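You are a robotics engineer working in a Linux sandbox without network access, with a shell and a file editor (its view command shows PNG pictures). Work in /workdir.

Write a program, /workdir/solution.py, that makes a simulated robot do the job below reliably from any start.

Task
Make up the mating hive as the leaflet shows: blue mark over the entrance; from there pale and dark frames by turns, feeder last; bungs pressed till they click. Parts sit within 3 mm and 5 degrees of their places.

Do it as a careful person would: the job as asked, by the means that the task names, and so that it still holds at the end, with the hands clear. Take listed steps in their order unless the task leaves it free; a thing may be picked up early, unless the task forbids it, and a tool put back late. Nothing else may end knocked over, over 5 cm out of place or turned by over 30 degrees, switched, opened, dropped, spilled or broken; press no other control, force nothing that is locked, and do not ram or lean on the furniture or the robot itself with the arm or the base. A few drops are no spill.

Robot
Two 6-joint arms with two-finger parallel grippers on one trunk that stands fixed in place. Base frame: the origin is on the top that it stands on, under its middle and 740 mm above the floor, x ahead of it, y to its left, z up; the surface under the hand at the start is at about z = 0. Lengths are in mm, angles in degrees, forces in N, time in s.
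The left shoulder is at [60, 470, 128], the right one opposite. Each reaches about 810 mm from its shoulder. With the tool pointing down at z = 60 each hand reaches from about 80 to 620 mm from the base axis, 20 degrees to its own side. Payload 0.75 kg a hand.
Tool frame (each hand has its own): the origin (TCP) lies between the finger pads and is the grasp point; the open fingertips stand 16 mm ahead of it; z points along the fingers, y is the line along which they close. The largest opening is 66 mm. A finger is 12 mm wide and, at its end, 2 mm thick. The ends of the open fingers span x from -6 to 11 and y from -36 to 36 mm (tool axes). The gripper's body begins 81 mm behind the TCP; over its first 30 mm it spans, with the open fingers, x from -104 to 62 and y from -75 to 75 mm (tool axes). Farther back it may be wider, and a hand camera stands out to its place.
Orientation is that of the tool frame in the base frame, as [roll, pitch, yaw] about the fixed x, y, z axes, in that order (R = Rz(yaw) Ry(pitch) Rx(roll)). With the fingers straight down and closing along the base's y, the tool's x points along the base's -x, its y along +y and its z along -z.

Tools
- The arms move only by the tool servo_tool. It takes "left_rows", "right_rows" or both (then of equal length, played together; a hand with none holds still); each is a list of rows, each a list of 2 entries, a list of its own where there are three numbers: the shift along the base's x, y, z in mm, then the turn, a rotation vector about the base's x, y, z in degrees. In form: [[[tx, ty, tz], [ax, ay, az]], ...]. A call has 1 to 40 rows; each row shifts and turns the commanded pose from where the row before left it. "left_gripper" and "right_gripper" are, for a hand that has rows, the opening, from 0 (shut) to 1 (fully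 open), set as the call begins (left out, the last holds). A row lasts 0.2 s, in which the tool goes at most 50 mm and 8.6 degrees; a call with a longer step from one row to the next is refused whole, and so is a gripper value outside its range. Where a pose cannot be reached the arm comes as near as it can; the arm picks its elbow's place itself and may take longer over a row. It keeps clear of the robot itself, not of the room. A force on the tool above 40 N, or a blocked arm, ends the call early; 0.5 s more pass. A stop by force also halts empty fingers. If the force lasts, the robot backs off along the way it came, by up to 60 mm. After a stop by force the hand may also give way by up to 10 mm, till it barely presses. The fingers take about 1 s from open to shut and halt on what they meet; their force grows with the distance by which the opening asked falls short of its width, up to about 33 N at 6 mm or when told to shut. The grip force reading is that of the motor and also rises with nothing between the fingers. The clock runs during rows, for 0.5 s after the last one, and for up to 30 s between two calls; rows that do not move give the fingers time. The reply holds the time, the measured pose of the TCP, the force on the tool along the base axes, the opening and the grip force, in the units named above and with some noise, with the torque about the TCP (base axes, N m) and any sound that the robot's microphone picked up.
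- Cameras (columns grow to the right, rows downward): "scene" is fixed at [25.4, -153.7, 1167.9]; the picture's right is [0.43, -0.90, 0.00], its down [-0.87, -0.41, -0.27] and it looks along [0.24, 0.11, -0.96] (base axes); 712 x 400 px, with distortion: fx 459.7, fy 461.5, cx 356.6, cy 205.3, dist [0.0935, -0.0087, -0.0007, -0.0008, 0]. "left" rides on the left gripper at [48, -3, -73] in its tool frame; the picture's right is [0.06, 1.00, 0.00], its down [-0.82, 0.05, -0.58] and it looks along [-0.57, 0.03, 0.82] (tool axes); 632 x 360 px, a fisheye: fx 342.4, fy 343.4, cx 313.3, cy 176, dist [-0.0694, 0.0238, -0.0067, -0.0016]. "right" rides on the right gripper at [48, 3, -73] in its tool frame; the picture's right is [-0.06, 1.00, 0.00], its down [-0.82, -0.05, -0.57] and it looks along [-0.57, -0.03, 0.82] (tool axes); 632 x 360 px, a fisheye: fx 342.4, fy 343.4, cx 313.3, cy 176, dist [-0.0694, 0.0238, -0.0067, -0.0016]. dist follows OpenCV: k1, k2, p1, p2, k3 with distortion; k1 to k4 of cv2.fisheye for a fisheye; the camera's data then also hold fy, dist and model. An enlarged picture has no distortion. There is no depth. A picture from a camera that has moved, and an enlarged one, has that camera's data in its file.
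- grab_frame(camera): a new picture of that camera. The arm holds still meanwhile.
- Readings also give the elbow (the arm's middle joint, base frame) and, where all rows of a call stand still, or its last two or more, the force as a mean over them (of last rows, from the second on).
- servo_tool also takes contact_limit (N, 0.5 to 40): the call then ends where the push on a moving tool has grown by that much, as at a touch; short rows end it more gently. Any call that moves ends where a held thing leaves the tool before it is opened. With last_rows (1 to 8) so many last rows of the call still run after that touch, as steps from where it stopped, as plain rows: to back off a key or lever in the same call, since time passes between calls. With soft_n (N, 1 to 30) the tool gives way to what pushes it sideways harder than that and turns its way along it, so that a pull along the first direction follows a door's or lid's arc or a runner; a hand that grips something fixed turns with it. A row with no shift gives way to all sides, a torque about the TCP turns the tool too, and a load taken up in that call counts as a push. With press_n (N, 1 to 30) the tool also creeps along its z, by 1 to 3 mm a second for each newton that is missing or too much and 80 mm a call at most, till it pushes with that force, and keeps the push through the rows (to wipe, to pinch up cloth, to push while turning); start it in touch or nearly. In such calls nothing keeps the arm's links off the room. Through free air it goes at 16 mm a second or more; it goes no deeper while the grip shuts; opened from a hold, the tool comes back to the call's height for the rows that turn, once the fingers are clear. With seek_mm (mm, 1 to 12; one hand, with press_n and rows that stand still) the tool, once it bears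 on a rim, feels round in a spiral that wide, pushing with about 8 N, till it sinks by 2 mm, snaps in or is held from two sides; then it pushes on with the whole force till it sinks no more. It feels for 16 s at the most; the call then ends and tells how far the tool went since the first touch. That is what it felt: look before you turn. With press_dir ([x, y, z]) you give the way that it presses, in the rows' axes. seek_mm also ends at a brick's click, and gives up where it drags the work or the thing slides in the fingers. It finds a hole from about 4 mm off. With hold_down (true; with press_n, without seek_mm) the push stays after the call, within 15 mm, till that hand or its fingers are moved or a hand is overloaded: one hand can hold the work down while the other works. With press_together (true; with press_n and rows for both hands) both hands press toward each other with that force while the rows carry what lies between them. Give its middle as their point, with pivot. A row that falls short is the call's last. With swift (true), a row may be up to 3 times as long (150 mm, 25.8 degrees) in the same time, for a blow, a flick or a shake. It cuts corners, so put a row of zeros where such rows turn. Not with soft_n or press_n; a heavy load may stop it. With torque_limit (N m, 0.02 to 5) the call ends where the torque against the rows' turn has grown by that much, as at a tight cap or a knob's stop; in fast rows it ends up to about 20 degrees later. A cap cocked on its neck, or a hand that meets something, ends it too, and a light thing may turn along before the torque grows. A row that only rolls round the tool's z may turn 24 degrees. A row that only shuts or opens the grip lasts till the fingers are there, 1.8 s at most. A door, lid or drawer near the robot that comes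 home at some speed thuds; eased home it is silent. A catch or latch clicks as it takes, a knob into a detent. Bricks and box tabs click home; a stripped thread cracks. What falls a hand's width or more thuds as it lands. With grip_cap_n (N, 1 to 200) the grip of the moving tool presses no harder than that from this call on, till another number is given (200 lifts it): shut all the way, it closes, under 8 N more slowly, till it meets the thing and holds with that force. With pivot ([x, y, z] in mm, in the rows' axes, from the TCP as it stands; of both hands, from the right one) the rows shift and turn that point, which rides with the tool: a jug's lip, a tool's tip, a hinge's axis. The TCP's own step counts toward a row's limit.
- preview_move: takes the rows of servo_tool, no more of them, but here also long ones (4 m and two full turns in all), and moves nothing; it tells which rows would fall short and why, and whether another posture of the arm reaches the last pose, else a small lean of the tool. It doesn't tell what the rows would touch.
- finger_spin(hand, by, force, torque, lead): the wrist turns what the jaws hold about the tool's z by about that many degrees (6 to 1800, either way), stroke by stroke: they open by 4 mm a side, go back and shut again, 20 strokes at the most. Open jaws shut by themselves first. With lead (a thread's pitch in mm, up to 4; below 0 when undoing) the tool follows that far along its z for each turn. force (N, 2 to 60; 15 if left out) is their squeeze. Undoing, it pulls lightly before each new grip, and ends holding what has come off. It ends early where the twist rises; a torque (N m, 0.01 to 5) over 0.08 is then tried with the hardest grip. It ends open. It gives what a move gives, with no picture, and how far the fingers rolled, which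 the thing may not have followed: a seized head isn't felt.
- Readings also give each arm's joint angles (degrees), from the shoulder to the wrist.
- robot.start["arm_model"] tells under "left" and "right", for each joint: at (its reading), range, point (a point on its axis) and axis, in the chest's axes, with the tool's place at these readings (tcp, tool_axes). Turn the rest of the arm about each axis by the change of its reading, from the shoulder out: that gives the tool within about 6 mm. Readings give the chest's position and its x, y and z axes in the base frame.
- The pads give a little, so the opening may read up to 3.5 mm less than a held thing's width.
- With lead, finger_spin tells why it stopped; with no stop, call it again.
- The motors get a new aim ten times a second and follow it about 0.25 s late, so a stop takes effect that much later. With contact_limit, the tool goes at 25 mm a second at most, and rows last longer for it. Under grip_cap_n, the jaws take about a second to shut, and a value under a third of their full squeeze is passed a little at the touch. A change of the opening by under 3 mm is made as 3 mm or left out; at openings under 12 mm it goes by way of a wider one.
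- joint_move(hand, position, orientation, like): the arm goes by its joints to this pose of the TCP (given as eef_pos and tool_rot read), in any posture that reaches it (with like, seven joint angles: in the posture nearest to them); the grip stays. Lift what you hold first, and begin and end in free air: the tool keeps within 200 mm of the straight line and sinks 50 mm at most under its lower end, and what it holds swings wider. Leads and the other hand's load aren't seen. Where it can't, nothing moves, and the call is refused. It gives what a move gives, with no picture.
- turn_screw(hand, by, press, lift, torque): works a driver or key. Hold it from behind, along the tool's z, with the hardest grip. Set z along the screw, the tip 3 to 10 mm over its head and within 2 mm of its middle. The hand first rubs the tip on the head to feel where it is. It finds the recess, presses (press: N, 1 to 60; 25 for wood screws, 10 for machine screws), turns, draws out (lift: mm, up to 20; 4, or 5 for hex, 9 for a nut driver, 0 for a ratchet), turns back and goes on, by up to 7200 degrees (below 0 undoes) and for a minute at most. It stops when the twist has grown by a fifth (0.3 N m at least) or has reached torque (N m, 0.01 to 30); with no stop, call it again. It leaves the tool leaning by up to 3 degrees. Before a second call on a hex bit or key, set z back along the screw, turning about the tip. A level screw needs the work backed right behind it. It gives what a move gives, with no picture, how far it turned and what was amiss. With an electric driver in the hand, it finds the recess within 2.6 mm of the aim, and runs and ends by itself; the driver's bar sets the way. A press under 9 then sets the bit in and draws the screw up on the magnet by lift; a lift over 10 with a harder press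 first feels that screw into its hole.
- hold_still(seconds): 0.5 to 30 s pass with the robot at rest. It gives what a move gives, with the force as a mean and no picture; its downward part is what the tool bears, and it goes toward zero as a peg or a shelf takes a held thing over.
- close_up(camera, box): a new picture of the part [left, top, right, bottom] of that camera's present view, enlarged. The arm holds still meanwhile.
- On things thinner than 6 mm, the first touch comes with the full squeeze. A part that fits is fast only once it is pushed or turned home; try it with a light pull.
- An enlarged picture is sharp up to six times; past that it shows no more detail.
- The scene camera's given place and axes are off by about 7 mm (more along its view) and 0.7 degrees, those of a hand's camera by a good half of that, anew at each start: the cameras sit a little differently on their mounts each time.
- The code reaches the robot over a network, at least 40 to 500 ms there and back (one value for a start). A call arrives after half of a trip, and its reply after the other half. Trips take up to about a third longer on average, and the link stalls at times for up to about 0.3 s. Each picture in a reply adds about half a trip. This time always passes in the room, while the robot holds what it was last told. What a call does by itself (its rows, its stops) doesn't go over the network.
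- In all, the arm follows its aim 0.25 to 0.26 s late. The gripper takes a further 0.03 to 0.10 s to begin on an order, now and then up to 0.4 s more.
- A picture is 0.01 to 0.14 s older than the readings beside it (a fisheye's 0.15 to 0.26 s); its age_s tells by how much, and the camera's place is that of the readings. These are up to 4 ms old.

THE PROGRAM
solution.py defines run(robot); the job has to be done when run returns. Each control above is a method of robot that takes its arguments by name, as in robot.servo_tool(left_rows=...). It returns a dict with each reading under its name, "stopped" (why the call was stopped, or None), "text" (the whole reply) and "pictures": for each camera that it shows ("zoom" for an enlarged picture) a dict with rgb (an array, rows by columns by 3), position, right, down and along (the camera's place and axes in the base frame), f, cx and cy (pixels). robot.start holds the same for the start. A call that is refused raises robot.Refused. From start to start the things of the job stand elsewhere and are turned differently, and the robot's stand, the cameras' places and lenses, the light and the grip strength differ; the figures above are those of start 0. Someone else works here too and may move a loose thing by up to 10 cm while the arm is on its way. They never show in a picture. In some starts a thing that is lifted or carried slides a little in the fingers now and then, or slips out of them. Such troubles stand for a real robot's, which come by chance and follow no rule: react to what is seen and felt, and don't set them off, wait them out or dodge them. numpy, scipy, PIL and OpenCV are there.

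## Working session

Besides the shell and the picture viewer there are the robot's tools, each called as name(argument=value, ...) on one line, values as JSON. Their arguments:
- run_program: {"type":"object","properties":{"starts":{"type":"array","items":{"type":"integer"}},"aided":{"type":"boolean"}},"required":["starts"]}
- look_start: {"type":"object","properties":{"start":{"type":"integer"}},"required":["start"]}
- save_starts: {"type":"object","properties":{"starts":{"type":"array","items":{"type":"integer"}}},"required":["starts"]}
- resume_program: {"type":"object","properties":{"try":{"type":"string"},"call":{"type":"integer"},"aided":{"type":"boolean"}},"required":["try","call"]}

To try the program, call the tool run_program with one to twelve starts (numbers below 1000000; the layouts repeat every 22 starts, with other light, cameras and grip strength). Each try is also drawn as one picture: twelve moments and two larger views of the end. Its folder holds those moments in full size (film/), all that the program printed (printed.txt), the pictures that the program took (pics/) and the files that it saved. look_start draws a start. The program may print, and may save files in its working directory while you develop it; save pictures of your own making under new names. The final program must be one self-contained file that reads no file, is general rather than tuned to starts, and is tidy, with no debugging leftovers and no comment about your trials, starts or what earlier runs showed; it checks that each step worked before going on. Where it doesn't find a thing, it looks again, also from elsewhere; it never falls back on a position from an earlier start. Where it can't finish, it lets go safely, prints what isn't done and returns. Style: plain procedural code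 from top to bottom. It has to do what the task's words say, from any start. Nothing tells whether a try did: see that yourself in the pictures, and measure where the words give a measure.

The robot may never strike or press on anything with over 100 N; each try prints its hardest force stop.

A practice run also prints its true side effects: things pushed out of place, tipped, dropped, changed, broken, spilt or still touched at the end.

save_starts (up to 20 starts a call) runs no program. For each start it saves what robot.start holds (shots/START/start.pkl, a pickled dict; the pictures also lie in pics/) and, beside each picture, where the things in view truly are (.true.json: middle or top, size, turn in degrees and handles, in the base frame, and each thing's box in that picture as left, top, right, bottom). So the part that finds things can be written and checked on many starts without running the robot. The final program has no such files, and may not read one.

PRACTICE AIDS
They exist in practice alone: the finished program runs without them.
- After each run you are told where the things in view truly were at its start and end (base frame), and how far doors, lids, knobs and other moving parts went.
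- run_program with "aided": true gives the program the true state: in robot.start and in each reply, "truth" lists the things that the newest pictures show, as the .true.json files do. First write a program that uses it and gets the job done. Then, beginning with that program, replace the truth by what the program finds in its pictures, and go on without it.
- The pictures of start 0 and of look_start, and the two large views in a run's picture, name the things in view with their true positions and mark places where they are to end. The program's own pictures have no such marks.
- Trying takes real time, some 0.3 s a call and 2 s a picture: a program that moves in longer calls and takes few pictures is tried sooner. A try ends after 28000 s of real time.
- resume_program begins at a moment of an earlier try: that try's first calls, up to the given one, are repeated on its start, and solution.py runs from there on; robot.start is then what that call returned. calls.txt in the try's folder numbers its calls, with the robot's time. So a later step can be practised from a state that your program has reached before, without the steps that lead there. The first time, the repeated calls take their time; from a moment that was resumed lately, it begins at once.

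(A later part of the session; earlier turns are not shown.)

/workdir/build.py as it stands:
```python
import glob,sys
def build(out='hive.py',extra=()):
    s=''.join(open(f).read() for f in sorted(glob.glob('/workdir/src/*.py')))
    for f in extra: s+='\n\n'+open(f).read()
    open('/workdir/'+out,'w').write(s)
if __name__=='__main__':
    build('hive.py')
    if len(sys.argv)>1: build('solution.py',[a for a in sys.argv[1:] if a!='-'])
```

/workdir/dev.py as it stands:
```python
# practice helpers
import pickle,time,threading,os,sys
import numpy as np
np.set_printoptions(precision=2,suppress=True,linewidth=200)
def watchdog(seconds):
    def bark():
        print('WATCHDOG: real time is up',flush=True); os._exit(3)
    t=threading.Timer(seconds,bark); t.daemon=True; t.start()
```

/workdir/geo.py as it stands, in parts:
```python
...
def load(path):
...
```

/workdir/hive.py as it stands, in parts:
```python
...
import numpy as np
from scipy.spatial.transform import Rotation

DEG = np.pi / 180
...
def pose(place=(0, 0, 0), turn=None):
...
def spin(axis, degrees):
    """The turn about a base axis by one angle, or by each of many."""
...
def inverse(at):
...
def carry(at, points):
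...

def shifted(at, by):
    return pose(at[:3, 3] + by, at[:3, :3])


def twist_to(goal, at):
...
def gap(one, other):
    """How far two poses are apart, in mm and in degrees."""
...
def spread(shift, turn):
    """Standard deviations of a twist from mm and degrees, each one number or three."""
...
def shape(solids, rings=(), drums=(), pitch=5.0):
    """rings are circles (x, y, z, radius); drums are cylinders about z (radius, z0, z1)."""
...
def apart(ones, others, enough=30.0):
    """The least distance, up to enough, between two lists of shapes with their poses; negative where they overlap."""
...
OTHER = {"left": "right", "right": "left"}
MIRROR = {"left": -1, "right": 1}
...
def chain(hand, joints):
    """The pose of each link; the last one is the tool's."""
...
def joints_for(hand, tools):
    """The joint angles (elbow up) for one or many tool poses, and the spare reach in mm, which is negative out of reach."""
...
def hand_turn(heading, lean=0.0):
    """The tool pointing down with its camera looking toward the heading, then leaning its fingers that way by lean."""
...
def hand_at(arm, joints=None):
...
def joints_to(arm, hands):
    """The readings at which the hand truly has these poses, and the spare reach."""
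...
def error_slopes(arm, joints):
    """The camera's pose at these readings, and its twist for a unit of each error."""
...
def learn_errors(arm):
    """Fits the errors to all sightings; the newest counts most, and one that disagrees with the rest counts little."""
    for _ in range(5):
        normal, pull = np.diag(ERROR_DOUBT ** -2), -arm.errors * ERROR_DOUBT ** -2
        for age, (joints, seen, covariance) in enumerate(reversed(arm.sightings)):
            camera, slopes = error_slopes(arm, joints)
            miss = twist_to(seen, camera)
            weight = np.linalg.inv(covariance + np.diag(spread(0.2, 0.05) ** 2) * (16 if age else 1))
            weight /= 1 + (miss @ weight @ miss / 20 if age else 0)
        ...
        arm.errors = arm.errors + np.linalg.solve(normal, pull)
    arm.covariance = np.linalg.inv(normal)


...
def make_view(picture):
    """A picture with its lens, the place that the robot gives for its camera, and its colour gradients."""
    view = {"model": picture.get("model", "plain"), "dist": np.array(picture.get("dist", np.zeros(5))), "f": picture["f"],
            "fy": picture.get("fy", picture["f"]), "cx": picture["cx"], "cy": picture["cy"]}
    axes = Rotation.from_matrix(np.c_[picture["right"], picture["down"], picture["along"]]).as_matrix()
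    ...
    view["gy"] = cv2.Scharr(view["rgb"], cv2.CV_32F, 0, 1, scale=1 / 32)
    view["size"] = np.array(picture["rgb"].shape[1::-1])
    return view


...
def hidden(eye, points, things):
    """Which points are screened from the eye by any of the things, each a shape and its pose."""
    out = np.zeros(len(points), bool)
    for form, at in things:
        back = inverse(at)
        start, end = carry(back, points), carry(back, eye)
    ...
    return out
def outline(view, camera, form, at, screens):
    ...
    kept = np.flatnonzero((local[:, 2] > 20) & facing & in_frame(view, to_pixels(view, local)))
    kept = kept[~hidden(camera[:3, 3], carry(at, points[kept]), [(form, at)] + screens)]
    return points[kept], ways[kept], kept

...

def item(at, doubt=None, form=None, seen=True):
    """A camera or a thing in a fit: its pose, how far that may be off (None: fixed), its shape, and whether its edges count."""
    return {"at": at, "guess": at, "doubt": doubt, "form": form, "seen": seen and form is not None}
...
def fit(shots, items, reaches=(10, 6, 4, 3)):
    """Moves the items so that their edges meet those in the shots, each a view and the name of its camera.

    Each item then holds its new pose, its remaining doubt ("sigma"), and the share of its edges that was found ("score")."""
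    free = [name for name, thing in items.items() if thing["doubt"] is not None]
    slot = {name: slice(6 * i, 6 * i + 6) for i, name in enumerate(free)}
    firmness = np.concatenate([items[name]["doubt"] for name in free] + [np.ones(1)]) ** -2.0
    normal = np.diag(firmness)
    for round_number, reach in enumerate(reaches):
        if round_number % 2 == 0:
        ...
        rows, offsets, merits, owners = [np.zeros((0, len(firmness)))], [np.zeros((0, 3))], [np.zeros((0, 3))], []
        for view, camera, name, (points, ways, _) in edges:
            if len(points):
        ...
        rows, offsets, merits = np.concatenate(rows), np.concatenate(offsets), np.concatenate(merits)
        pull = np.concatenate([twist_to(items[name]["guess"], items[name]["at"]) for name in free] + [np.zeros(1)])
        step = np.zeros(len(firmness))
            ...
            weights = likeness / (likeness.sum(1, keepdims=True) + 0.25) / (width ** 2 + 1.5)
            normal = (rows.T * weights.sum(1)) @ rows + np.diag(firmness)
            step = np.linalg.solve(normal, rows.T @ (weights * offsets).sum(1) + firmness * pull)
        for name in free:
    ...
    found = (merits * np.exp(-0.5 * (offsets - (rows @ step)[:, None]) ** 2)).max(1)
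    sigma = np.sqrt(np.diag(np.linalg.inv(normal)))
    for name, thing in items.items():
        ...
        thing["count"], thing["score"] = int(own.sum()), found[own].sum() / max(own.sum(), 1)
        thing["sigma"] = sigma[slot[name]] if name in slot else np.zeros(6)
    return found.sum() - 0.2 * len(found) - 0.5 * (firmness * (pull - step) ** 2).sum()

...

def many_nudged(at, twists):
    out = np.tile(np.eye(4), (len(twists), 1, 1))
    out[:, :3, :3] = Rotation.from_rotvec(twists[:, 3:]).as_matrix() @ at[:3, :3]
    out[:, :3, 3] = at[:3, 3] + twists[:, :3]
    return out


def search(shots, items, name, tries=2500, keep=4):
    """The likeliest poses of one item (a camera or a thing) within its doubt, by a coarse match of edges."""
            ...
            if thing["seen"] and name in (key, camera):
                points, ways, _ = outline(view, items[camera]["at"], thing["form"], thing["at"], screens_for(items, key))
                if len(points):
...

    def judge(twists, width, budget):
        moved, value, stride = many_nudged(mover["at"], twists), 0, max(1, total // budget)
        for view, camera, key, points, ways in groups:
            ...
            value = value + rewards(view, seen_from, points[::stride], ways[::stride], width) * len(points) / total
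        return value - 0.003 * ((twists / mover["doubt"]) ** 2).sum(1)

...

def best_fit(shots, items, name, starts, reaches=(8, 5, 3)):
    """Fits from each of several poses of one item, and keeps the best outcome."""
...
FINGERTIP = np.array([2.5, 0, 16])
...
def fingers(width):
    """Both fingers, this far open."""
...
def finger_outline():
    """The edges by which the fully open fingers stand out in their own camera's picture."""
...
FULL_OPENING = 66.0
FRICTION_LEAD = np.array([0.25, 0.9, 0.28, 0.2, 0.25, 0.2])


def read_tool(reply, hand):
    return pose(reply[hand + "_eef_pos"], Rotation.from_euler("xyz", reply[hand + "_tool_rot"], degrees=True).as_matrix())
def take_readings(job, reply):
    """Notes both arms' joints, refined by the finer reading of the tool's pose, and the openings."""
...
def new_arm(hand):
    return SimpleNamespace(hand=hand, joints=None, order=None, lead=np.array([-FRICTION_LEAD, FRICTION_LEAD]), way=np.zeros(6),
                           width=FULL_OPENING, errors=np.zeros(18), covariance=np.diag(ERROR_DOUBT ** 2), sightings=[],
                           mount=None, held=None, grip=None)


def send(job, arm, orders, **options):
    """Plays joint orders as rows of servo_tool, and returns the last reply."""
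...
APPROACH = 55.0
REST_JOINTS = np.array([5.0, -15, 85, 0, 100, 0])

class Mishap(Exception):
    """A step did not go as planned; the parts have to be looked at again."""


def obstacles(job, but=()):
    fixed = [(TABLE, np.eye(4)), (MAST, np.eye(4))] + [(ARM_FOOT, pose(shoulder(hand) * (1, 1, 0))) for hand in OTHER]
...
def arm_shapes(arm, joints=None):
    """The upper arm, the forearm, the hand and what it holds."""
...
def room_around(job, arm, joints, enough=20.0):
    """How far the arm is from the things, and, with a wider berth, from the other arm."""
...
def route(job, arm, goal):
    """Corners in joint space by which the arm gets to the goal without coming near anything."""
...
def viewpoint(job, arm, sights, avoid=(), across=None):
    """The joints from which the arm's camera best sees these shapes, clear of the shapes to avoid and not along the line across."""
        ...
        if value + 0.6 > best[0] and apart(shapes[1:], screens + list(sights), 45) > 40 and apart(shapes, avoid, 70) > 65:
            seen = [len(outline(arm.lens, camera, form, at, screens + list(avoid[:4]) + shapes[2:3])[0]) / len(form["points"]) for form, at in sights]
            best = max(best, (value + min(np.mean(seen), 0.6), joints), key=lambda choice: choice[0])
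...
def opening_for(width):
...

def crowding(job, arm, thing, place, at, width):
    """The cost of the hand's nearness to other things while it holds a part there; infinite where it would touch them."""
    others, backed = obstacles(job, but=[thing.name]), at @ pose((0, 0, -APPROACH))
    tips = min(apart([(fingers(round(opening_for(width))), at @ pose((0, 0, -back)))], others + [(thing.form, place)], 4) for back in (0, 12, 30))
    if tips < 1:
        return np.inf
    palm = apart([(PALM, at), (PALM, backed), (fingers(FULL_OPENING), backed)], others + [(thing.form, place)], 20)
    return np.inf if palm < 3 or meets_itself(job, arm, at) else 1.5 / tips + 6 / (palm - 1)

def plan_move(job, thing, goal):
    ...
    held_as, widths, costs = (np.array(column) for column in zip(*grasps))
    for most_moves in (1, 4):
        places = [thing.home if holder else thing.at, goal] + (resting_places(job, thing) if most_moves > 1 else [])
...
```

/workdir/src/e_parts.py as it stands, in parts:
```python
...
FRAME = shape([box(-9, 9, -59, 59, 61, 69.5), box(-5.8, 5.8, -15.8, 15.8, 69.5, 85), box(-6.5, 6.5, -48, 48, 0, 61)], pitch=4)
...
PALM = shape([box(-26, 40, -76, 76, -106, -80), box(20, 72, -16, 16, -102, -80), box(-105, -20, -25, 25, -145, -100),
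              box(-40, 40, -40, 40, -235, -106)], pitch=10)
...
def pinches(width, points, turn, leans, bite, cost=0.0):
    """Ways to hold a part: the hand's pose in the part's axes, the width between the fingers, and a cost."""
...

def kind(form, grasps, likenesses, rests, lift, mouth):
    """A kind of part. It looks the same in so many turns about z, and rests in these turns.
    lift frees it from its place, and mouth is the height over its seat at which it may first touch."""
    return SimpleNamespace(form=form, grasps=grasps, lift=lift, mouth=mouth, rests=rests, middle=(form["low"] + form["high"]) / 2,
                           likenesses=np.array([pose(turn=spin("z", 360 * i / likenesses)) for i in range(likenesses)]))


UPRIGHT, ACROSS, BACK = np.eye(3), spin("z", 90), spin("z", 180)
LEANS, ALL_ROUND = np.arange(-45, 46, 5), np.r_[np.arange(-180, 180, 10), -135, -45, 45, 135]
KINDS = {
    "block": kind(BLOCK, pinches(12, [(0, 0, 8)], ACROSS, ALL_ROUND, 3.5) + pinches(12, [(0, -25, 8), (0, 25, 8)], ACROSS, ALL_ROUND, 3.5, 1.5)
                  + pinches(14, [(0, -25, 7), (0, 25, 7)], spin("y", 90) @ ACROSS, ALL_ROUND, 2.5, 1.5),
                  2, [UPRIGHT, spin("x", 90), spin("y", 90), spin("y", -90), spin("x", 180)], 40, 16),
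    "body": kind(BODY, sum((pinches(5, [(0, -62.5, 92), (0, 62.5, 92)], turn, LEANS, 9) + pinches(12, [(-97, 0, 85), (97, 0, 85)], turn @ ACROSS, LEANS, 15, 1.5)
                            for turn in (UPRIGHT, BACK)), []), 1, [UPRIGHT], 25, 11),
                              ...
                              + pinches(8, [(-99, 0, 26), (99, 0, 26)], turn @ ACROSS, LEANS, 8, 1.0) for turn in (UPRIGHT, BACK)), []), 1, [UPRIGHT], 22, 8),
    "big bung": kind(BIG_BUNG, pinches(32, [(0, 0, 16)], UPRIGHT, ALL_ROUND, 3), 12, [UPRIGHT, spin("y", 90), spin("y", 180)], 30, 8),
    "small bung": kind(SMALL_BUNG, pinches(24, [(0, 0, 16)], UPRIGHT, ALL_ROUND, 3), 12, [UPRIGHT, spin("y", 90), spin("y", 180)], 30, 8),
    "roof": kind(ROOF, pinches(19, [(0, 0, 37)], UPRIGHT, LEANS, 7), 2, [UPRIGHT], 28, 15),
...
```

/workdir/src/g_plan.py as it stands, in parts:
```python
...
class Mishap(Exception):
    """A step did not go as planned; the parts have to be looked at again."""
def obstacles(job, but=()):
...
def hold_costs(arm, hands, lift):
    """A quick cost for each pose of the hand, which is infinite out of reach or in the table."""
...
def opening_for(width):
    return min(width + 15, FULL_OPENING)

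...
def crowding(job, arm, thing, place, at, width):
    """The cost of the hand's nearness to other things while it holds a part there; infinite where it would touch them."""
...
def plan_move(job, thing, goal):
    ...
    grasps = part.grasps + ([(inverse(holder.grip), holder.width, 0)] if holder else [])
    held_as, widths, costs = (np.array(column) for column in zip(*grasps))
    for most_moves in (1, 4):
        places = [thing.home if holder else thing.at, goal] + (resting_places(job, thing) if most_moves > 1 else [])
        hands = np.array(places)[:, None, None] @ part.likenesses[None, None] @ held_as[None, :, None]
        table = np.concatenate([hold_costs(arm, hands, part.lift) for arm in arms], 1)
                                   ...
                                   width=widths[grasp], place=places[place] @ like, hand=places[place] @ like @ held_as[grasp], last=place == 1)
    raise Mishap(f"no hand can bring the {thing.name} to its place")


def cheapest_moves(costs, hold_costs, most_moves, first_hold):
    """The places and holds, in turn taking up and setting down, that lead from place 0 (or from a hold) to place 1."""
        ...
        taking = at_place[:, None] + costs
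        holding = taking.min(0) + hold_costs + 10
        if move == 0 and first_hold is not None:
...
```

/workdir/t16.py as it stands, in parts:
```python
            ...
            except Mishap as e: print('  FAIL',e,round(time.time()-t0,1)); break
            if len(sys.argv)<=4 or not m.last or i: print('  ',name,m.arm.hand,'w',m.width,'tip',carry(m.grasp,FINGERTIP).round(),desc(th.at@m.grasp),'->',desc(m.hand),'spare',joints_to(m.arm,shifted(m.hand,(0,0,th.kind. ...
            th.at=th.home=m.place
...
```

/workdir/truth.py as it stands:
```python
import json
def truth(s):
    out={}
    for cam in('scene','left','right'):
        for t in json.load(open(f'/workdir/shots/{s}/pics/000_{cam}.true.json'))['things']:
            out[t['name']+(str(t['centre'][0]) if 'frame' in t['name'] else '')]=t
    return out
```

```bash
cd /workdir; python3 - <<'EOF'
s=open('/workdir/src/e_parts.py').read()
s=s.replace('''def kind(form, grasps, likenesses, rests, lift, mouth):
    """A kind of part. It looks the same in so many turns about z, and rests in these turns.
    lift frees it from its place, and mouth is the height over its seat at which it may first touch."""
    return SimpleNamespace(form=form, grasps=grasps, lift=lift, mouth=mouth, rests=rests, middle=(form["low"] + form["high"]) / 2,
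                           likenesses=np.array([pose(turn=spin("z", 360 * i / likenesses)) for i in range(likenesses)]))
''','''def kind(form, grasps, likenesses, rests, lift, mouth, rolls=()):
    """A kind of part. It looks the same in so many turns about z, and rests in these turns. lift frees it from its place,
    and mouth is the height over its seat at which it may first touch. Close to a wall it may be taken askew by the rolls."""
    middle, alike = (form["low"] + form["high"]) / 2, [pose(turn=spin("z", 360 * i / likenesses)) for i in range(likenesses)]
    askew = [like @ pose(middle + (0, 0, 2), spin("y", roll)) @ pose(-middle) for roll in rolls for like in alike]
    return SimpleNamespace(form=form, grasps=grasps, lift=lift, mouth=mouth, rests=rests, middle=middle,
                           likenesses=np.array(alike), takings=np.array(alike + askew))
''').replace('spin("x", 180)], 40, 16)','spin("x", 180)], 40, 16, (-26, -18, -10, 10, 18, 26))')
s=s.replace('pinches(32, [(0, 0, 16)], UPRIGHT, ALL_ROUND, 3)','pinches(32, [(0, 0, 16)], UPRIGHT, ALL_ROUND, 3) + pinches(32, [(0, 0, 11.5)], UPRIGHT, ALL_ROUND, 2, 1.5)')
s=s.replace('pinches(24, [(0, 0, 16)], UPRIGHT, ALL_ROUND, 3)','pinches(24, [(0, 0, 16)], UPRIGHT, ALL_ROUND, 3) + pinches(24, [(0, 0, 11.5)], UPRIGHT, ALL_ROUND, 2, 1.5)')
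open('/workdir/src/e_parts.py','w').write(s)
s=open('/workdir/src/g_plan.py').read()
a=s.index('        hands = np.array(places)'); b=s.index('    raise Mishap(f"no hand can')
s=s[:a]+'''        poses = [place @ (part.likenesses if index or holder else part.takings) for index, place in enumerate(places)]
        table = [np.concatenate([hold_costs(arm, alike @ held_as[:, None], part.lift) for arm in arms]) for alike in poses]
        for index, place in enumerate(places[2:], 2):
            if apart([(thing.form, shifted(place, (0, 0, 9)))], obstacles(job, but=[thing.name]), 9) < (0 if thing.form is FRAME else 8):
                table[index][:] = np.inf
        best, checked = np.array([costs.min(1) for costs in table]), set()
        for _ in range(3000):
            steps = cheapest_moves(best, np.tile(extras, 2), most_moves, (arms.index(holder) + 1) * len(grasps) - 1 if holder else None)
            steps = [(place, hold, table[place][hold].argmin()) for place, hold in steps]
            hands = [poses[place][like] @ held_as[hold % len(grasps)] for place, hold, like in steps]
            unchecked = [(step, at) for step, at in zip(steps, hands) if step not in checked]
            if not unchecked:
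                break
            (place, hold, like), at = unchecked[0]
            table[place][hold, like] += crowding(job, arms[hold // len(grasps)], thing, places[place], at, widths[hold % len(grasps)])
            best[place, hold] = table[place][hold].min()
            checked.add((place, hold, like))
        if steps and not unchecked:
            down = 0 if holder else 1
            place, hold, like = steps[down]
            return SimpleNamespace(arm=arms[hold // len(grasps)], width=widths[hold % len(grasps)], grasp=inverse(thing.at) @ hands[0],
                                   place=poses[place][like], hand=hands[down], last=place == 1)
'''+s[b:]
s=s.replace('held_as, widths, costs = (','held_as, widths, extras = (')
s=s.replace('def cheapest_moves(costs, hold_costs, most_moves','def cheapest_moves(costs, extras, most_moves').replace('taking.min(0) + hold_costs + 10','taking.min(0) + extras + 10')
open('/workdir/src/g_plan.py','w').write(s)
EOF
sed -i 's/if len(sys.argv)<=4 or not m.last or i:/if len(sys.argv)<=4 or not m.last or i or name=="block":/' t16.py
python3 build.py; timeout 500 python3 t16.py 1 4 5 9 12 18 | tr '\n' '~' | sed 's/~start/ start/g' | tr '~' '\n'
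```

```text
start 1
   block left w 12 tip [ 0. -1.  5.] lean 2@-151 camunder -> lean 10@-90 camunder spare 47.0  0.2
   small bung left w 24 tip [-1.  0. 13.] lean 45@20 camtop -> lean 45@-150 camunder spare 90.0 (array([285., 236.,  21.]), array([-1., -1.,  0.])) 2.3
   small bung left w 24 tip [ 2.  0. 14.] lean 45@30 camtop -> lean 45@-90 camunder spare 93.0  0.1 start 4
   block left w 12 tip [0. 1. 7.] lean 14@45 camtop -> lean 10@-90 camtop spare 50.0  0.4 start 5
   block left w 12 tip [-0.  1.  5.] lean 10@-62 camunder -> lean 10@-90 camunder spare 47.0  0.1
   big bung left w 32 tip [ 3. -0. 17.] lean 7@-179 camtop -> lean 10@180 camtop spare 134.0 (array([166., 190.,  15.]), array([-1.,  0.,  0.])) 2.9
   big bung left w 32 tip [-2.  0. 14.] lean 45@0 camtop -> lean 45@-60 camunder spare 63.0  0.1 start 9
  FAIL no hand can bring the block to its place 2.7 start 12
   block left w 14 tip [ 2. 26.  7.] lean 30@93 camtop -> lean 60@-30 camunder spare 86.0 (array([152., 144.,  52.]), array([0., 1., 0.])) 6.4
   block left w 12 tip [-0. -2.  5.] lean 50@-120 camtop -> lean 40@-120 camunder spare 86.0 (array([155., -90.,   0.]), array([0., 0., 1.])) 6.5
   block right w 12 tip [0. 0. 4.] lean 0@0 camtop -> lean 0@0 camtop spare 100.0  0.1 start 18
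   block left w 12 tip [ 0. -1.  5.] lean 2@-145 camunder -> lean 10@-90 camunder spare 47.0  0.1
```

```bash
cd /workdir; sed -i 's/return min(width + 15, FULL_OPENING)/return min(width + 12, FULL_OPENING)/' src/g_plan.py; sed -i 's/pose(middle + (0, 0, 2), spin("y", roll))/pose(middle + (0, 0, abs(roll) \/ 10), spin("y", roll))/; s/(-26, -18, -10, 10, 18, 26)/(-25, -20, -10, 10, 20, 25)/' src/e_parts.py; python3 build.py;  timeout 500 python3 t16.py 9 4 8 6 16| tr '\n' '~' | sed 's/~start/ start/g' | tr '~' '\n'
```

```text
start 9
   block left w 12 tip [1. 0. 7.] lean 20@-1 camtop -> lean 0@0 camtop spare 14.0  1.0 start 4
   block left w 12 tip [ 0. -0.  6.] lean 10@-0 camtop -> lean 0@0 camtop spare 14.0  0.4 start 8
   block left w 12 tip [ 0. -0.  6.] lean 10@-0 camtop -> lean 0@0 camtop spare 57.0  0.2 start 6
   block left w 12 tip [ 0. -0.  6.] lean 10@-0 camtop -> lean 0@0 camtop spare 14.0  0.4 start 16
   block left w 12 tip [ 0. -0.  6.] lean 10@-0 camtop -> lean 0@0 camtop spare 14.0  0.4
```

```bash
cd /workdir; python3 - <<'EOF'
s=open('/workdir/src/d_vision.py').read()
s=s.replace('''    view["size"] = np.array(picture["rgb"].shape[1::-1])
''','''    view["size"], view["screens"] = np.array(picture["rgb"].shape[1::-1]), []
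''')
s=s.replace('''    """A picture with its lens, the place that the robot gives for its camera, and its colour gradients."""''','''    """A picture with its lens, the place that the robot gives for its camera, and its colour gradients.

    Its screens are shapes that hide others and have their poses in the camera's axes."""''')
s=s.replace('''    kept = kept[~hidden(camera[:3, 3], carry(at, points[kept]), [(form, at)] + screens)]
    return points[kept], ways[kept], kept''','''    screens = [(form, at)] + screens + [(screen, camera @ place) for screen, place in view["screens"]]
    kept = kept[~hidden(camera[:3, 3], carry(at, points[kept]), screens)]
    return points[kept], ways[kept]''')
s=s.replace('''    for form, at in things:
        back = inverse(at)''','''    for form, at in things if len(points) else ():
        back = inverse(at)''')
s=s.replace('''    """A camera or a thing in a fit: its pose, how far that may be off (None: fixed), its shape, and whether its edges count."""''',
'''    """A camera or a thing in a fit: its pose, its doubt (None: fixed), its shape, and whether its edges count."""''')
s=s.replace('''def item(at,''','''def doubt_of(at, shift, turn, pivot=None):
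    """A doubt is six twists by which a pose may be off: here, mm along and degrees about the axes of a pivot."""
    pivot = pose(at[:3, 3]) if pivot is None else pivot
    axes = pivot[:3, :3]
    return np.block([[axes, np.cross(axes.T, at[:3, 3] - pivot[:3, 3]).T], [np.zeros((3, 3)), axes]]) * spread(shift, turn)


def item(at,''')
s=s.replace('its remaining doubt ("sigma")','its covariance')
s=s.replace('''    firmness = np.concatenate([items[name]["doubt"] for name in free] + [np.ones(1)]) ** -2.0
    normal = np.diag(firmness)
''','''    firmness = np.linalg.inv(block_diag(*[items[name]["doubt"] @ items[name]["doubt"].T for name in free]))
''')
s=s.replace('(points, ways, _) in edges','(points, ways) in edges').replace('points, ways, _ = outline','points, ways = outline')
s=s.replace(' for name in free] + [np.zeros(1)])',' for name in free])').replace('@ rows + np.diag(firmness)','@ rows + firmness').replace('+ firmness * pull)','+ firmness @ pull)')
s=s.replace('sigma = np.sqrt(np.diag(np.linalg.inv(normal)))','covariance = np.linalg.inv(normal)').replace('thing["sigma"] = sigma[slot[name]] if name in slot else np.zeros(6)','thing["covariance"] = covariance[slot[name], slot[name]] if name in slot else np.zeros((6, 6))')
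s=s.replace('0.5 * (firmness * (pull - step) ** 2).sum()','0.5 * (pull - step) @ firmness @ (pull - step)')
s=s.replace('''    def judge(twists, width, budget):
        moved, value, stride = many_nudged(mover["at"], twists), 0,''','''    def judge(draws, width, budget):
        moved, value, stride = many_nudged(mover["at"], draws @ mover["doubt"].T), 0,''')
a=s.index('        return value - 0.003'); b=s.index('def best_fit')
s=s[:a]+'''        return value - 0.003 * (draws ** 2).sum(1)

    draws = random.normal(size=(tries, 6))
    draws[0] = 0
    draws = draws[np.argsort(-judge(draws, 6, 120))[:20]]
    for width, scale in ((6, 0.25), (3, 0.15), (3, 0.1), (3, 0.06), (2, 0.04)):
        trials = draws[:, None] + random.normal(size=(len(draws), 40, 6)) * scale * random.random((1, 40, 1)) * 1.5
        trials[:, 0] = draws
        values = judge(trials.reshape(-1, 6), width, 200).reshape(len(draws), 40)
        draws = trials[np.arange(len(draws)), values.argmax(1)]
    chosen = []
    for draw in draws[np.argsort(-values.max(1))]:
        if len(chosen) < keep and all(np.linalg.norm(draw - other) > 0.3 for other in chosen):
            chosen.append(draw)
    return list(many_nudged(mover["at"], np.array(chosen) @ mover["doubt"].T))


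'''+s[b:]
open('/workdir/src/d_vision.py','w').write(s)
s=open('/workdir/src/a_poses.py').read()
s=s.replace('from scipy.spatial','from scipy.linalg import block_diag\nfrom scipy.spatial')
s=s.replace('''def shifted(at, by):''','''def many_nudged(at, twists):
    out = np.tile(np.eye(4), (len(twists), 1, 1))
    out[:, :3, :3] = Rotation.from_rotvec(twists[:, 3:]).as_matrix() @ at[:3, :3]
    out[:, :3, 3] = at[:3, 3] + twists[:, :3]
    return out


def shifted(at, by):''')
open('/workdir/src/a_poses.py','w').write(s)
s=open('/workdir/src/d_vision.py').read()
a=s.index('def many_nudged'); b=s.index('def search')
open('/workdir/src/d_vision.py','w').write(s[:a]+s[b:])

s=open('/workdir/src/g_plan.py').read()
s=s.replace('''class Mishap(Exception):
    """A step did not go as planned; the parts have to be looked at again."""


''','')
s=s.replace('''def crowding(job, arm, thing, place, at, width):
    """The cost of the hand's nearness to other things while it holds a part there; infinite where it would touch them."""
    others, backed = obstacles(job, but=[thing.name]), at @ pose((0, 0, -APPROACH))
    tips = min(apart([(fingers(round(opening_for(width))), at @ pose((0, 0, -back)))], others + [(thing.form, place)], 4) for back in (0, 12, 30))
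    if tips < 1:
        return np.inf
    palm = apart([(PALM, at), (PALM, backed), (fingers(FULL_OPENING), backed)], others + [(thing.form, place)], 20)
''','''def crowding(job, arm, thing, place, at, width, in_hand=False):
    """The cost of the hand's nearness to other things while it holds a part there; infinite where it would touch them."""
    others, backed = obstacles(job, but=[thing.name]) + ([] if in_hand else [(thing.form, place)]), at @ pose((0, 0, -APPROACH))
    tips = 2 * in_hand + min(apart([(fingers(round(opening_for(width))), at @ pose((0, 0, -back)))], others, 4) for back in (0, 12, 30))
    if tips < 1:
        return np.inf
    palm = 2 * in_hand + apart([(PALM, at), (PALM, backed), (fingers(FULL_OPENING), backed)], others, 20)
''')
s=s.replace('''crowding(job, arms[hold // len(grasps)], thing, places[place], at, widths[hold % len(grasps)])''','''crowding(job, arms[hold // len(grasps)], thing, places[place], at, widths[hold % len(grasps)], hold == in_hand)''')
s=s.replace('''(arms.index(holder) + 1) * len(grasps) - 1 if holder else None)''','in_hand)')
s=s.replace('''    for most_moves in (1, 4):''','''    in_hand = (arms.index(holder) + 1) * len(grasps) - 1 if holder else None
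    for most_moves in (1, 4):''')
s=s.replace("screens + list(avoid[:4]) + shapes[2:3])","screens + list(avoid[:4]))")
open('/workdir/src/g_plan.py','w').write(s)

s=open('/workdir/src/f_motion.py').read()
s=s.replace('''def read_tool(''','''class Mishap(Exception):
    """A step did not go as planned; the parts have to be looked at again."""


def read_tool(''')
a=s.index('def send(')
s=s[:a]+'''def sync_order(job, arm, rise=0.0):
    """Gives the arm a known order, which rows alone can't do."""
    at = shifted(chain(arm.hand, arm.joints + arm.lead.mean(0))[-1], (0, 0, rise))
    angles = Rotation.from_matrix(at[:3, :3]).as_euler("xyz", degrees=True)
    take_readings(job, job.robot.joint_move(hand=arm.hand, position=list(at[:3, 3]), orientation=list(angles), like=list(np.insert(arm.joints, 2, 0))))
    arm.order = joints_for(arm.hand, at)[0]


def send(job, arm, orders, **options):
    """Plays joint orders as rows of servo_tool, and returns the last reply."""
    tools = [chain(arm.hand, order)[-1] for order in [arm.order, *orders]]
    rows = []
    for twist in map(twist_to, tools[1:], tools):
        parts = int(max(np.linalg.norm(twist[:3]) / 48, np.linalg.norm(twist[3:]) / DEG / 8.3)) + 1
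        rows += [[list(twist[:3] / parts), list(twist[3:] / DEG / parts)]] * parts
    for first in range(0, len(rows), 40):
        reply = take_readings(job, job.robot.servo_tool(**{arm.hand + "_rows": rows[first:first + 40]}, **options))
        if reply["stopped"]:
            arm.order = arm.joints + arm.lead.mean(0)
            raise Mishap(f"the {arm.hand} arm was stopped: {reply['stopped']}")
    arm.order = orders[-1]
    return reply


def set_opening(job, arm, width):
    return send(job, arm, [arm.order], **{arm.hand + "_gripper": width / FULL_OPENING})


def drive(job, arm, path, pace=30.0, free=True, **options):
    """Follows a path of joints from rest to rest, at up to pace mm a row. In free air it also learns the leads."""
    path = np.array(path)
    tools = [chain(arm.hand, joints)[-1] for joints in path]
    lengths = np.cumsum([0] + [max(np.multiply(gap(a, b), (1, 5))) + 1e-6 for a, b in zip(tools, tools[1:])])
    share = np.linspace(0, 1, int(1.6 * lengths[-1] / pace) + 3)
    steps = np.stack([np.interp(lengths[-1] * (1 - np.cos(np.pi * share)) / 2, lengths, column) for column in path.T], 1)
    moving, onward = np.ptp(path, axis=0) > 0.04, np.diff(steps, axis=0) > 0
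    leads = np.where(moving, np.where(onward, arm.lead[1], arm.lead[0]), arm.order - path[0])
    reply = send(job, arm, steps + np.r_[leads[:1], leads], **options)
    for joint in np.flatnonzero(moving & free):
        side = int(onward[-1, joint])
        change = 0.8 * (arm.order[joint] - arm.joints[joint] - arm.lead[side, joint])
        arm.lead[side, joint] += change
        arm.lead[1 - side, joint] += change * 0.7 * (lengths[-1] > 20)
    return reply


def glide(job, arm, goal, pace=12.0, free=True):
    """Moves the hand along a straight line."""
    start = hand_at(arm)
    shares = np.linspace(0, 1, int(max(np.multiply(gap(goal, start), (1, 4))) / 10) + 2)
    path, spare = joints_to(arm, many_nudged(start, shares[:, None] * twist_to(goal, start)))
    if spare[1:].min() < -4 or np.abs(np.diff(path, axis=0)).max() > 30:
        raise Mishap(f"the {arm.hand} arm can't reach along its line")
    return drive(job, arm, path, pace, free)


def settle(job, arm, goal, point=FINGERTIP, within=(0.6, 0.6, 1.5), free=True):
    """Corrects the hand's pose until a point that rides with it is near enough to where it should be."""
    for _ in range(5):
        at = hand_at(arm)
        if (np.abs(carry(at, point) - carry(goal, point)) < within).all() and gap(at, goal)[1] < 0.6:
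            break
        glide(job, arm, goal, 8, free)
'''
s=s.replace("lead=np.array([-FRICTION_LEAD, FRICTION_LEAD]), way=np.zeros(6),","lead=np.array(FRICTION_LEADS),")
s=s.replace("FRICTION_LEAD = np.array([0.25, 0.9, 0.28, 0.2, 0.25, 0.2])","FRICTION_LEADS = ((-0.17, -2.1, -0.75, -0.2, -0.35, -0.2), (0.17, -0.1, 0.15, 0.2, 0.2, 0.2))")
s=s.replace("mount=None, held=None, grip=None)","mount=None, lens=None, held=None, grip=None)")
open('/workdir/src/f_motion.py','w').write(s)
EOF
cat > src/h_look.py <<'EOF'


# ---------------------------------------------------------------------------
# Looking with the hands' cameras.
# ---------------------------------------------------------------------------

def travel(job, arm, goal):
    """Brings the arm to these joints by a clear route; an empty hand opens on the way."""
    corners = route(job, arm, goal)
    for corner in corners[1:]:
        if np.abs(corner - arm.joints).max() > 0.5:
            opening = {arm.hand + "_gripper": 1.0} if corner is goal and not arm.held else {}
            drive(job, arm, np.linspace(arm.joints, corner, 12), 28 if arm.held else 42, **opening)


def hand_view(job, arm, close=False):
    """A new picture from a hand's camera, of its whole view or enlarged about the middle."""
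    if close:
        half = int(0.4 * arm.lens["f"])
        x, y = int(arm.lens["cx"]), int(arm.lens["cy"])
        view = make_view(job.robot.close_up(camera=arm.hand, box=[x - half, y - half, x + half, y + half])["pictures"]["zoom"])
    else:
        view = make_view(job.robot.grab_frame(camera=arm.hand)["pictures"][arm.hand])
    back = inverse(hand_at(arm) @ arm.mount)
    view["screens"] = [(form, back @ at) for form, at in arm_shapes(arm)[2:3] + arm_shapes(job.arms[OTHER[arm.hand]])[:4]]
    view["offset"] = inverse(chain(arm.hand, arm.joints)[-1] @ arm.given_mount) @ view["given"] if close else np.eye(4)
    return view, arm.hand


def find_mount(arm, views):
    """Finds where the camera sits on its hand, from the open fingers in its pictures."""
    items = {"fingers": item(np.eye(4), None, finger_outline()), "camera": item(arm.given_mount, doubt_of(arm.given_mount, 3, 0.5))}
    shots = [(dict(view, screens=[]), "camera") for view in views]
    best_fit(shots, items, "camera", search(shots, items, "camera"), (8, 5, 3, 3))
    arm.mount = items["camera"]["at"]
    arm.lens = dict(views[0], screens=[(fingers(FULL_OPENING), inverse(arm.mount))])
    return items["camera"]


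def look(job, shots, thing=None, doubt=None, starts=()):
    """Finds the cameras from the firm things and then the thing itself, notes the sightings, and tells the thing's score."""
    items = {name: item(other.at, None, other.form, other.firm and other is not thing) for name, other in job.things.items()}
    for _, hand in shots:
        arm = job.arms[hand]
        camera, slopes = error_slopes(arm, arm.joints)
        items[hand] = item(camera, np.linalg.cholesky(2 * slopes @ arm.covariance @ slopes.T + np.diag(spread(1.2, 0.35) ** 2)))
    for shot in shots:
        hand = shot[1]
        fit([shot], items, (8, 5, 3))
        if items[hand]["count"] > 60 and (len(job.arms[hand].sightings) < 3 or items[hand]["score"] < 0.3):
            best_fit([shot], items, hand, [items[hand]["at"]] + search([shot], items, hand, 4000))
    if thing:
        items[thing.name] = item(thing.at, doubt, thing.form)
        best_fit(shots, items, thing.name, [thing.at, *starts] + search(shots, items, thing.name, keep=3))
    fit(shots, items, (3, 2))
    for _, hand in shots:
        if items[hand]["count"] > 60 and items[hand]["score"] > 0.3:
            job.arms[hand].sightings.append((job.arms[hand].joints, items[hand]["at"], items[hand]["covariance"]))
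            learn_errors(job.arms[hand])
    return items


def found(result):
    return result["count"] > 20 and result["score"] > 0.3


def examine(job, shots, thing, shift, turn):
    """Finds a resting thing that is within about shift mm and turn degrees of where it is believed to be."""
    middle = pose(carry(thing.at, (thing.form["low"] + thing.form["high"]) / 2))
    result = look(job, shots, thing, doubt_of(thing.at, shift, turn, middle))[thing.name]
    if found(result):
        thing.at = result["at"]
    return found(result)


def examine_held(job, arm, watcher):
    """Finds how the held part sits in the fingers."""
    thing, shots = arm.held, [hand_view(job, arm)] + ([hand_view(job, watcher, close=True)] if watcher else [])
    for scale in (1, 3):
        thing.at = hand_at(arm) @ arm.grip
        doubt = doubt_of(thing.at, np.multiply((2.5, 1.5, 2.5), scale), np.multiply((3, 4, 3), scale), hand_at(arm) @ pose(FINGERTIP))
        result = look(job, shots, thing, doubt)[thing.name]
        if found(result):
            thing.at, arm.grip = result["at"], inverse(hand_at(arm)) @ result["at"]
            break
    return found(result)


def calibrate(job):
    """Lets each hand look at the board from several sides, to learn where its camera sits and how its arm errs."""
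    floor, board = job.things["floor"], job.things["board"]
    for arm in job.arms.values():
        side, shots = -MIRROR[arm.hand], []
        for y, heading, lean, distance in ((0, -60, -5, 400), (-60, -20, -25, 330), (0, -100, 0, 300), (0, 10, 5, 300), (-30, -60, -30, 280)):
            turn = hand_turn(side * heading, lean)
            joints, spare = joints_to(arm, pose(carry(board.at, (-30, y, 30)) - turn @ carry(arm.mount, (0, 0, distance)), turn))
            if spare > 5 and room_around(job, arm, joints, 45) > 40:
                travel(job, arm, joints)
                shots.append(hand_view(job, arm))
                if len(shots) <= 3:
                    find_mount(arm, [arm.lens] + [view for view, _ in shots])
                look(job, shots[-1:])
        if len(arm.sightings) < 2:
            raise Mishap(f"the {arm.hand} camera can't make out the board")
        examine(job, shots[-1:], floor, (1, 1, 0.2), (0.1, 0.1, 0.5))
        travel(job, arm, REST_JOINTS)
EOF
cat > src/j_work.py <<'EOF'


# ---------------------------------------------------------------------------
# Taking a part up and setting it down.
# ---------------------------------------------------------------------------

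def backed(at, by=APPROACH):
    return at @ pose((0, 0, -by))


def post_watcher(job, thing, move):
    """Moves the other arm out of the way, to where it can watch the part being set down. Returns it if it can."""
    arm, other = move.arm, job.arms[OTHER[move.arm.hand]]
    stations = [shifted(move.hand, (0, 0, thing.kind.mouth + 6)), shifted(move.hand, (0, 0, thing.kind.lift + 20)), backed(move.hand)]
    if not arm.held:
        stations += [thing.at @ move.grasp, backed(thing.at @ move.grasp), shifted(thing.at @ move.grasp, (0, 0, thing.kind.lift))]
    avoid = sum((arm_shapes(arm, joints_to(arm, at)[0])[:4] for at in stations), [])
    sights = [(thing.form, shifted(move.place, (0, 0, thing.kind.mouth + 6)))]
    joints = viewpoint(job, other, sights, avoid, (move.hand @ arm.mount)[:3, 2])
    goal = REST_JOINTS if joints is None else joints
    if goal is not other.joints:
        if apart(arm_shapes(other, goal), arm_shapes(arm), 70) < 60:
            travel(job, arm, REST_JOINTS)
        travel(job, other, goal)
    return None if joints is None else other


def check_hold(arm, width):
    if not width - 4.5 < arm.width < width + 5:
        raise Mishap(f"the {arm.hand} hand doesn't hold the part: its fingers are {arm.width} mm apart")


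def take(job, thing, move):
    """Looks at the part from close by, grips it and lifts it. Returns False if it has to be planned anew."""
    arm, planned = move.arm, thing.at
    travel(job, arm, joints_to(arm, backed(thing.at @ move.grasp))[0])
    if not examine(job, [hand_view(job, arm)], thing, (5, 5, 2), (2, 2, 3)):
        raise Mishap(f"the {thing.name} is not where it was")
    goal = thing.at @ move.grasp
    if max(gap(goal, planned @ move.grasp)) > 8:
        return False
    set_opening(job, arm, opening_for(move.width))
    glide(job, arm, backed(goal, 22), 16)
    settle(job, arm, backed(goal, 22), within=(1.5, 1.5, 3))
    glide(job, arm, goal, 8)
    settle(job, arm, goal, within=(1, 1, 1))
    set_opening(job, arm, 0)
    check_hold(arm, move.width)
    slip = inverse(hand_at(arm)) @ goal
    arm.held, arm.grip, thing.home = thing, pose(slip[:3, 3] * (1, 0, 1)) @ inverse(move.like_grasp), thing.at
    glide(job, arm, shifted(hand_at(arm), (0, 0, thing.kind.lift)), 12)
    check_hold(arm, move.width)
    return True


def lower(job, arm, goal, height):
    """Lowers the hand step by step from that height until it lags behind, and returns how far it stays above the goal."""
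    for aim in np.linspace(height, -3, int(height / 7) + 2)[1:]:
        glide(job, arm, shifted(goal, (0, 0, aim)), 6, free=False)
        left = hand_at(arm)[2, 3] - goal[2, 3]
        if left - aim > 9:
            break
    return left


def let_go(job, arm):
    """Opens the fingers a little with the arm at ease, and draws them back."""
    arm.held.at, at = hand_at(arm) @ arm.grip, hand_at(arm)
    send(job, arm, [arm.joints + arm.lead.mean(0)])
    arm.held = None
    set_opening(job, arm, opening_for(arm.width))
    glide(job, arm, backed(at), 14)


def put(job, move, watcher):
    """Carries the held part to its place, lines it up by sight, lowers it and lets go."""
    arm, thing, width = move.arm, move.arm.held, move.arm.width
    part = thing.kind
    travel(job, arm, joints_to(arm, shifted(move.hand, (0, 0, part.lift)))[0])
    heights = [part.lift] * (part.lift > part.mouth + 30) + [part.mouth + 6] * 4
    for attempt, height in enumerate(heights):
        check_hold(arm, width)
        if attempt or height < part.lift:
            glide(job, arm, shifted(move.place @ inverse(arm.grip), (0, 0, height)), 14)
        examine_held(job, arm, watcher)
        goal = move.place @ inverse(arm.grip)
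        point = carry(arm.grip, part.middle)
        settle(job, arm, shifted(goal, (0, 0, height - 1)), point, (0.5, 0.5, 3) if height < part.lift else (2, 2, 4))
        if height < part.lift and lower(job, arm, goal, height - 1) < 2.5:
            break
    let_go(job, arm)
EOF
python3 - <<'EOF'
s=open('/workdir/src/g_plan.py').read()
s=s.replace("place=poses[place][like], hand=hands[down],","like_grasp=held_as[hold % len(grasps)], place=poses[place][like], hand=hands[down],")
open('/workdir/src/g_plan.py','w').write(s)
EOF
python3 - <<'EOF'
import pickle,json,numpy as np,sys
sys.path.insert(0,'/workdir')
import os; os.chdir('/workdir'); os.system('python3 build.py')
from hive import *
import dev
P=pickle.load(open('runs/011_start0/pics.pkl','rb'))
for pic in (P[0][0],): print({k:v for k,v in pic.items() if k!='rgb'})
L=pickle.load(open('runs/006_start0/log.pkl','rb'))['log']
for a,b in zip(L[:2],L[1:2]): print(a['box'],b['box'],{k:v for k,v in a['pic'].items() if k!='rgb'},{k:v for k,v in b['pic'].items() if k!='rgb'})
EOF
```

```text
{'position': array([295.9, 258.7, 273.4]), 'right': array([ 1.  ,  0.04, -0.05]), 'down': array([0.05, 0.  , 1.  ]), 'along': array([ 0.04, -1.  , -0.  ]), 'f': 482.0, 'cx': 311.8, 'cy': 318.2, 'age_s': 0.23}
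None [158, 0, 474, 180] {'position': array([276.8, -48.6, 341.4]), 'right': array([ 0.06,  1.  , -0.01]), 'down': array([ 0.93, -0.05,  0.37]), 'along': array([ 0.37, -0.03, -0.93]), 'f': 342.4, 'cx': 313.3, 'cy': 176.0, 'fy': 343.4, 'dist': array([-0.07,  0.02, -0.01, -0.  ]), 'model': 'fisheye', 'age_s': 0.218} {'position': array([276.8, -48.6, 341.4]), 'right': array([ 0.06,  1.  , -0.01]), 'down': array([ 0.93, -0.05,  0.37]), 'along': array([ 0.37, -0.03, -0.93]), 'f': 548.3, 'cx': 309.2, 'cy': 488.4, 'age_s': 0.198}
```

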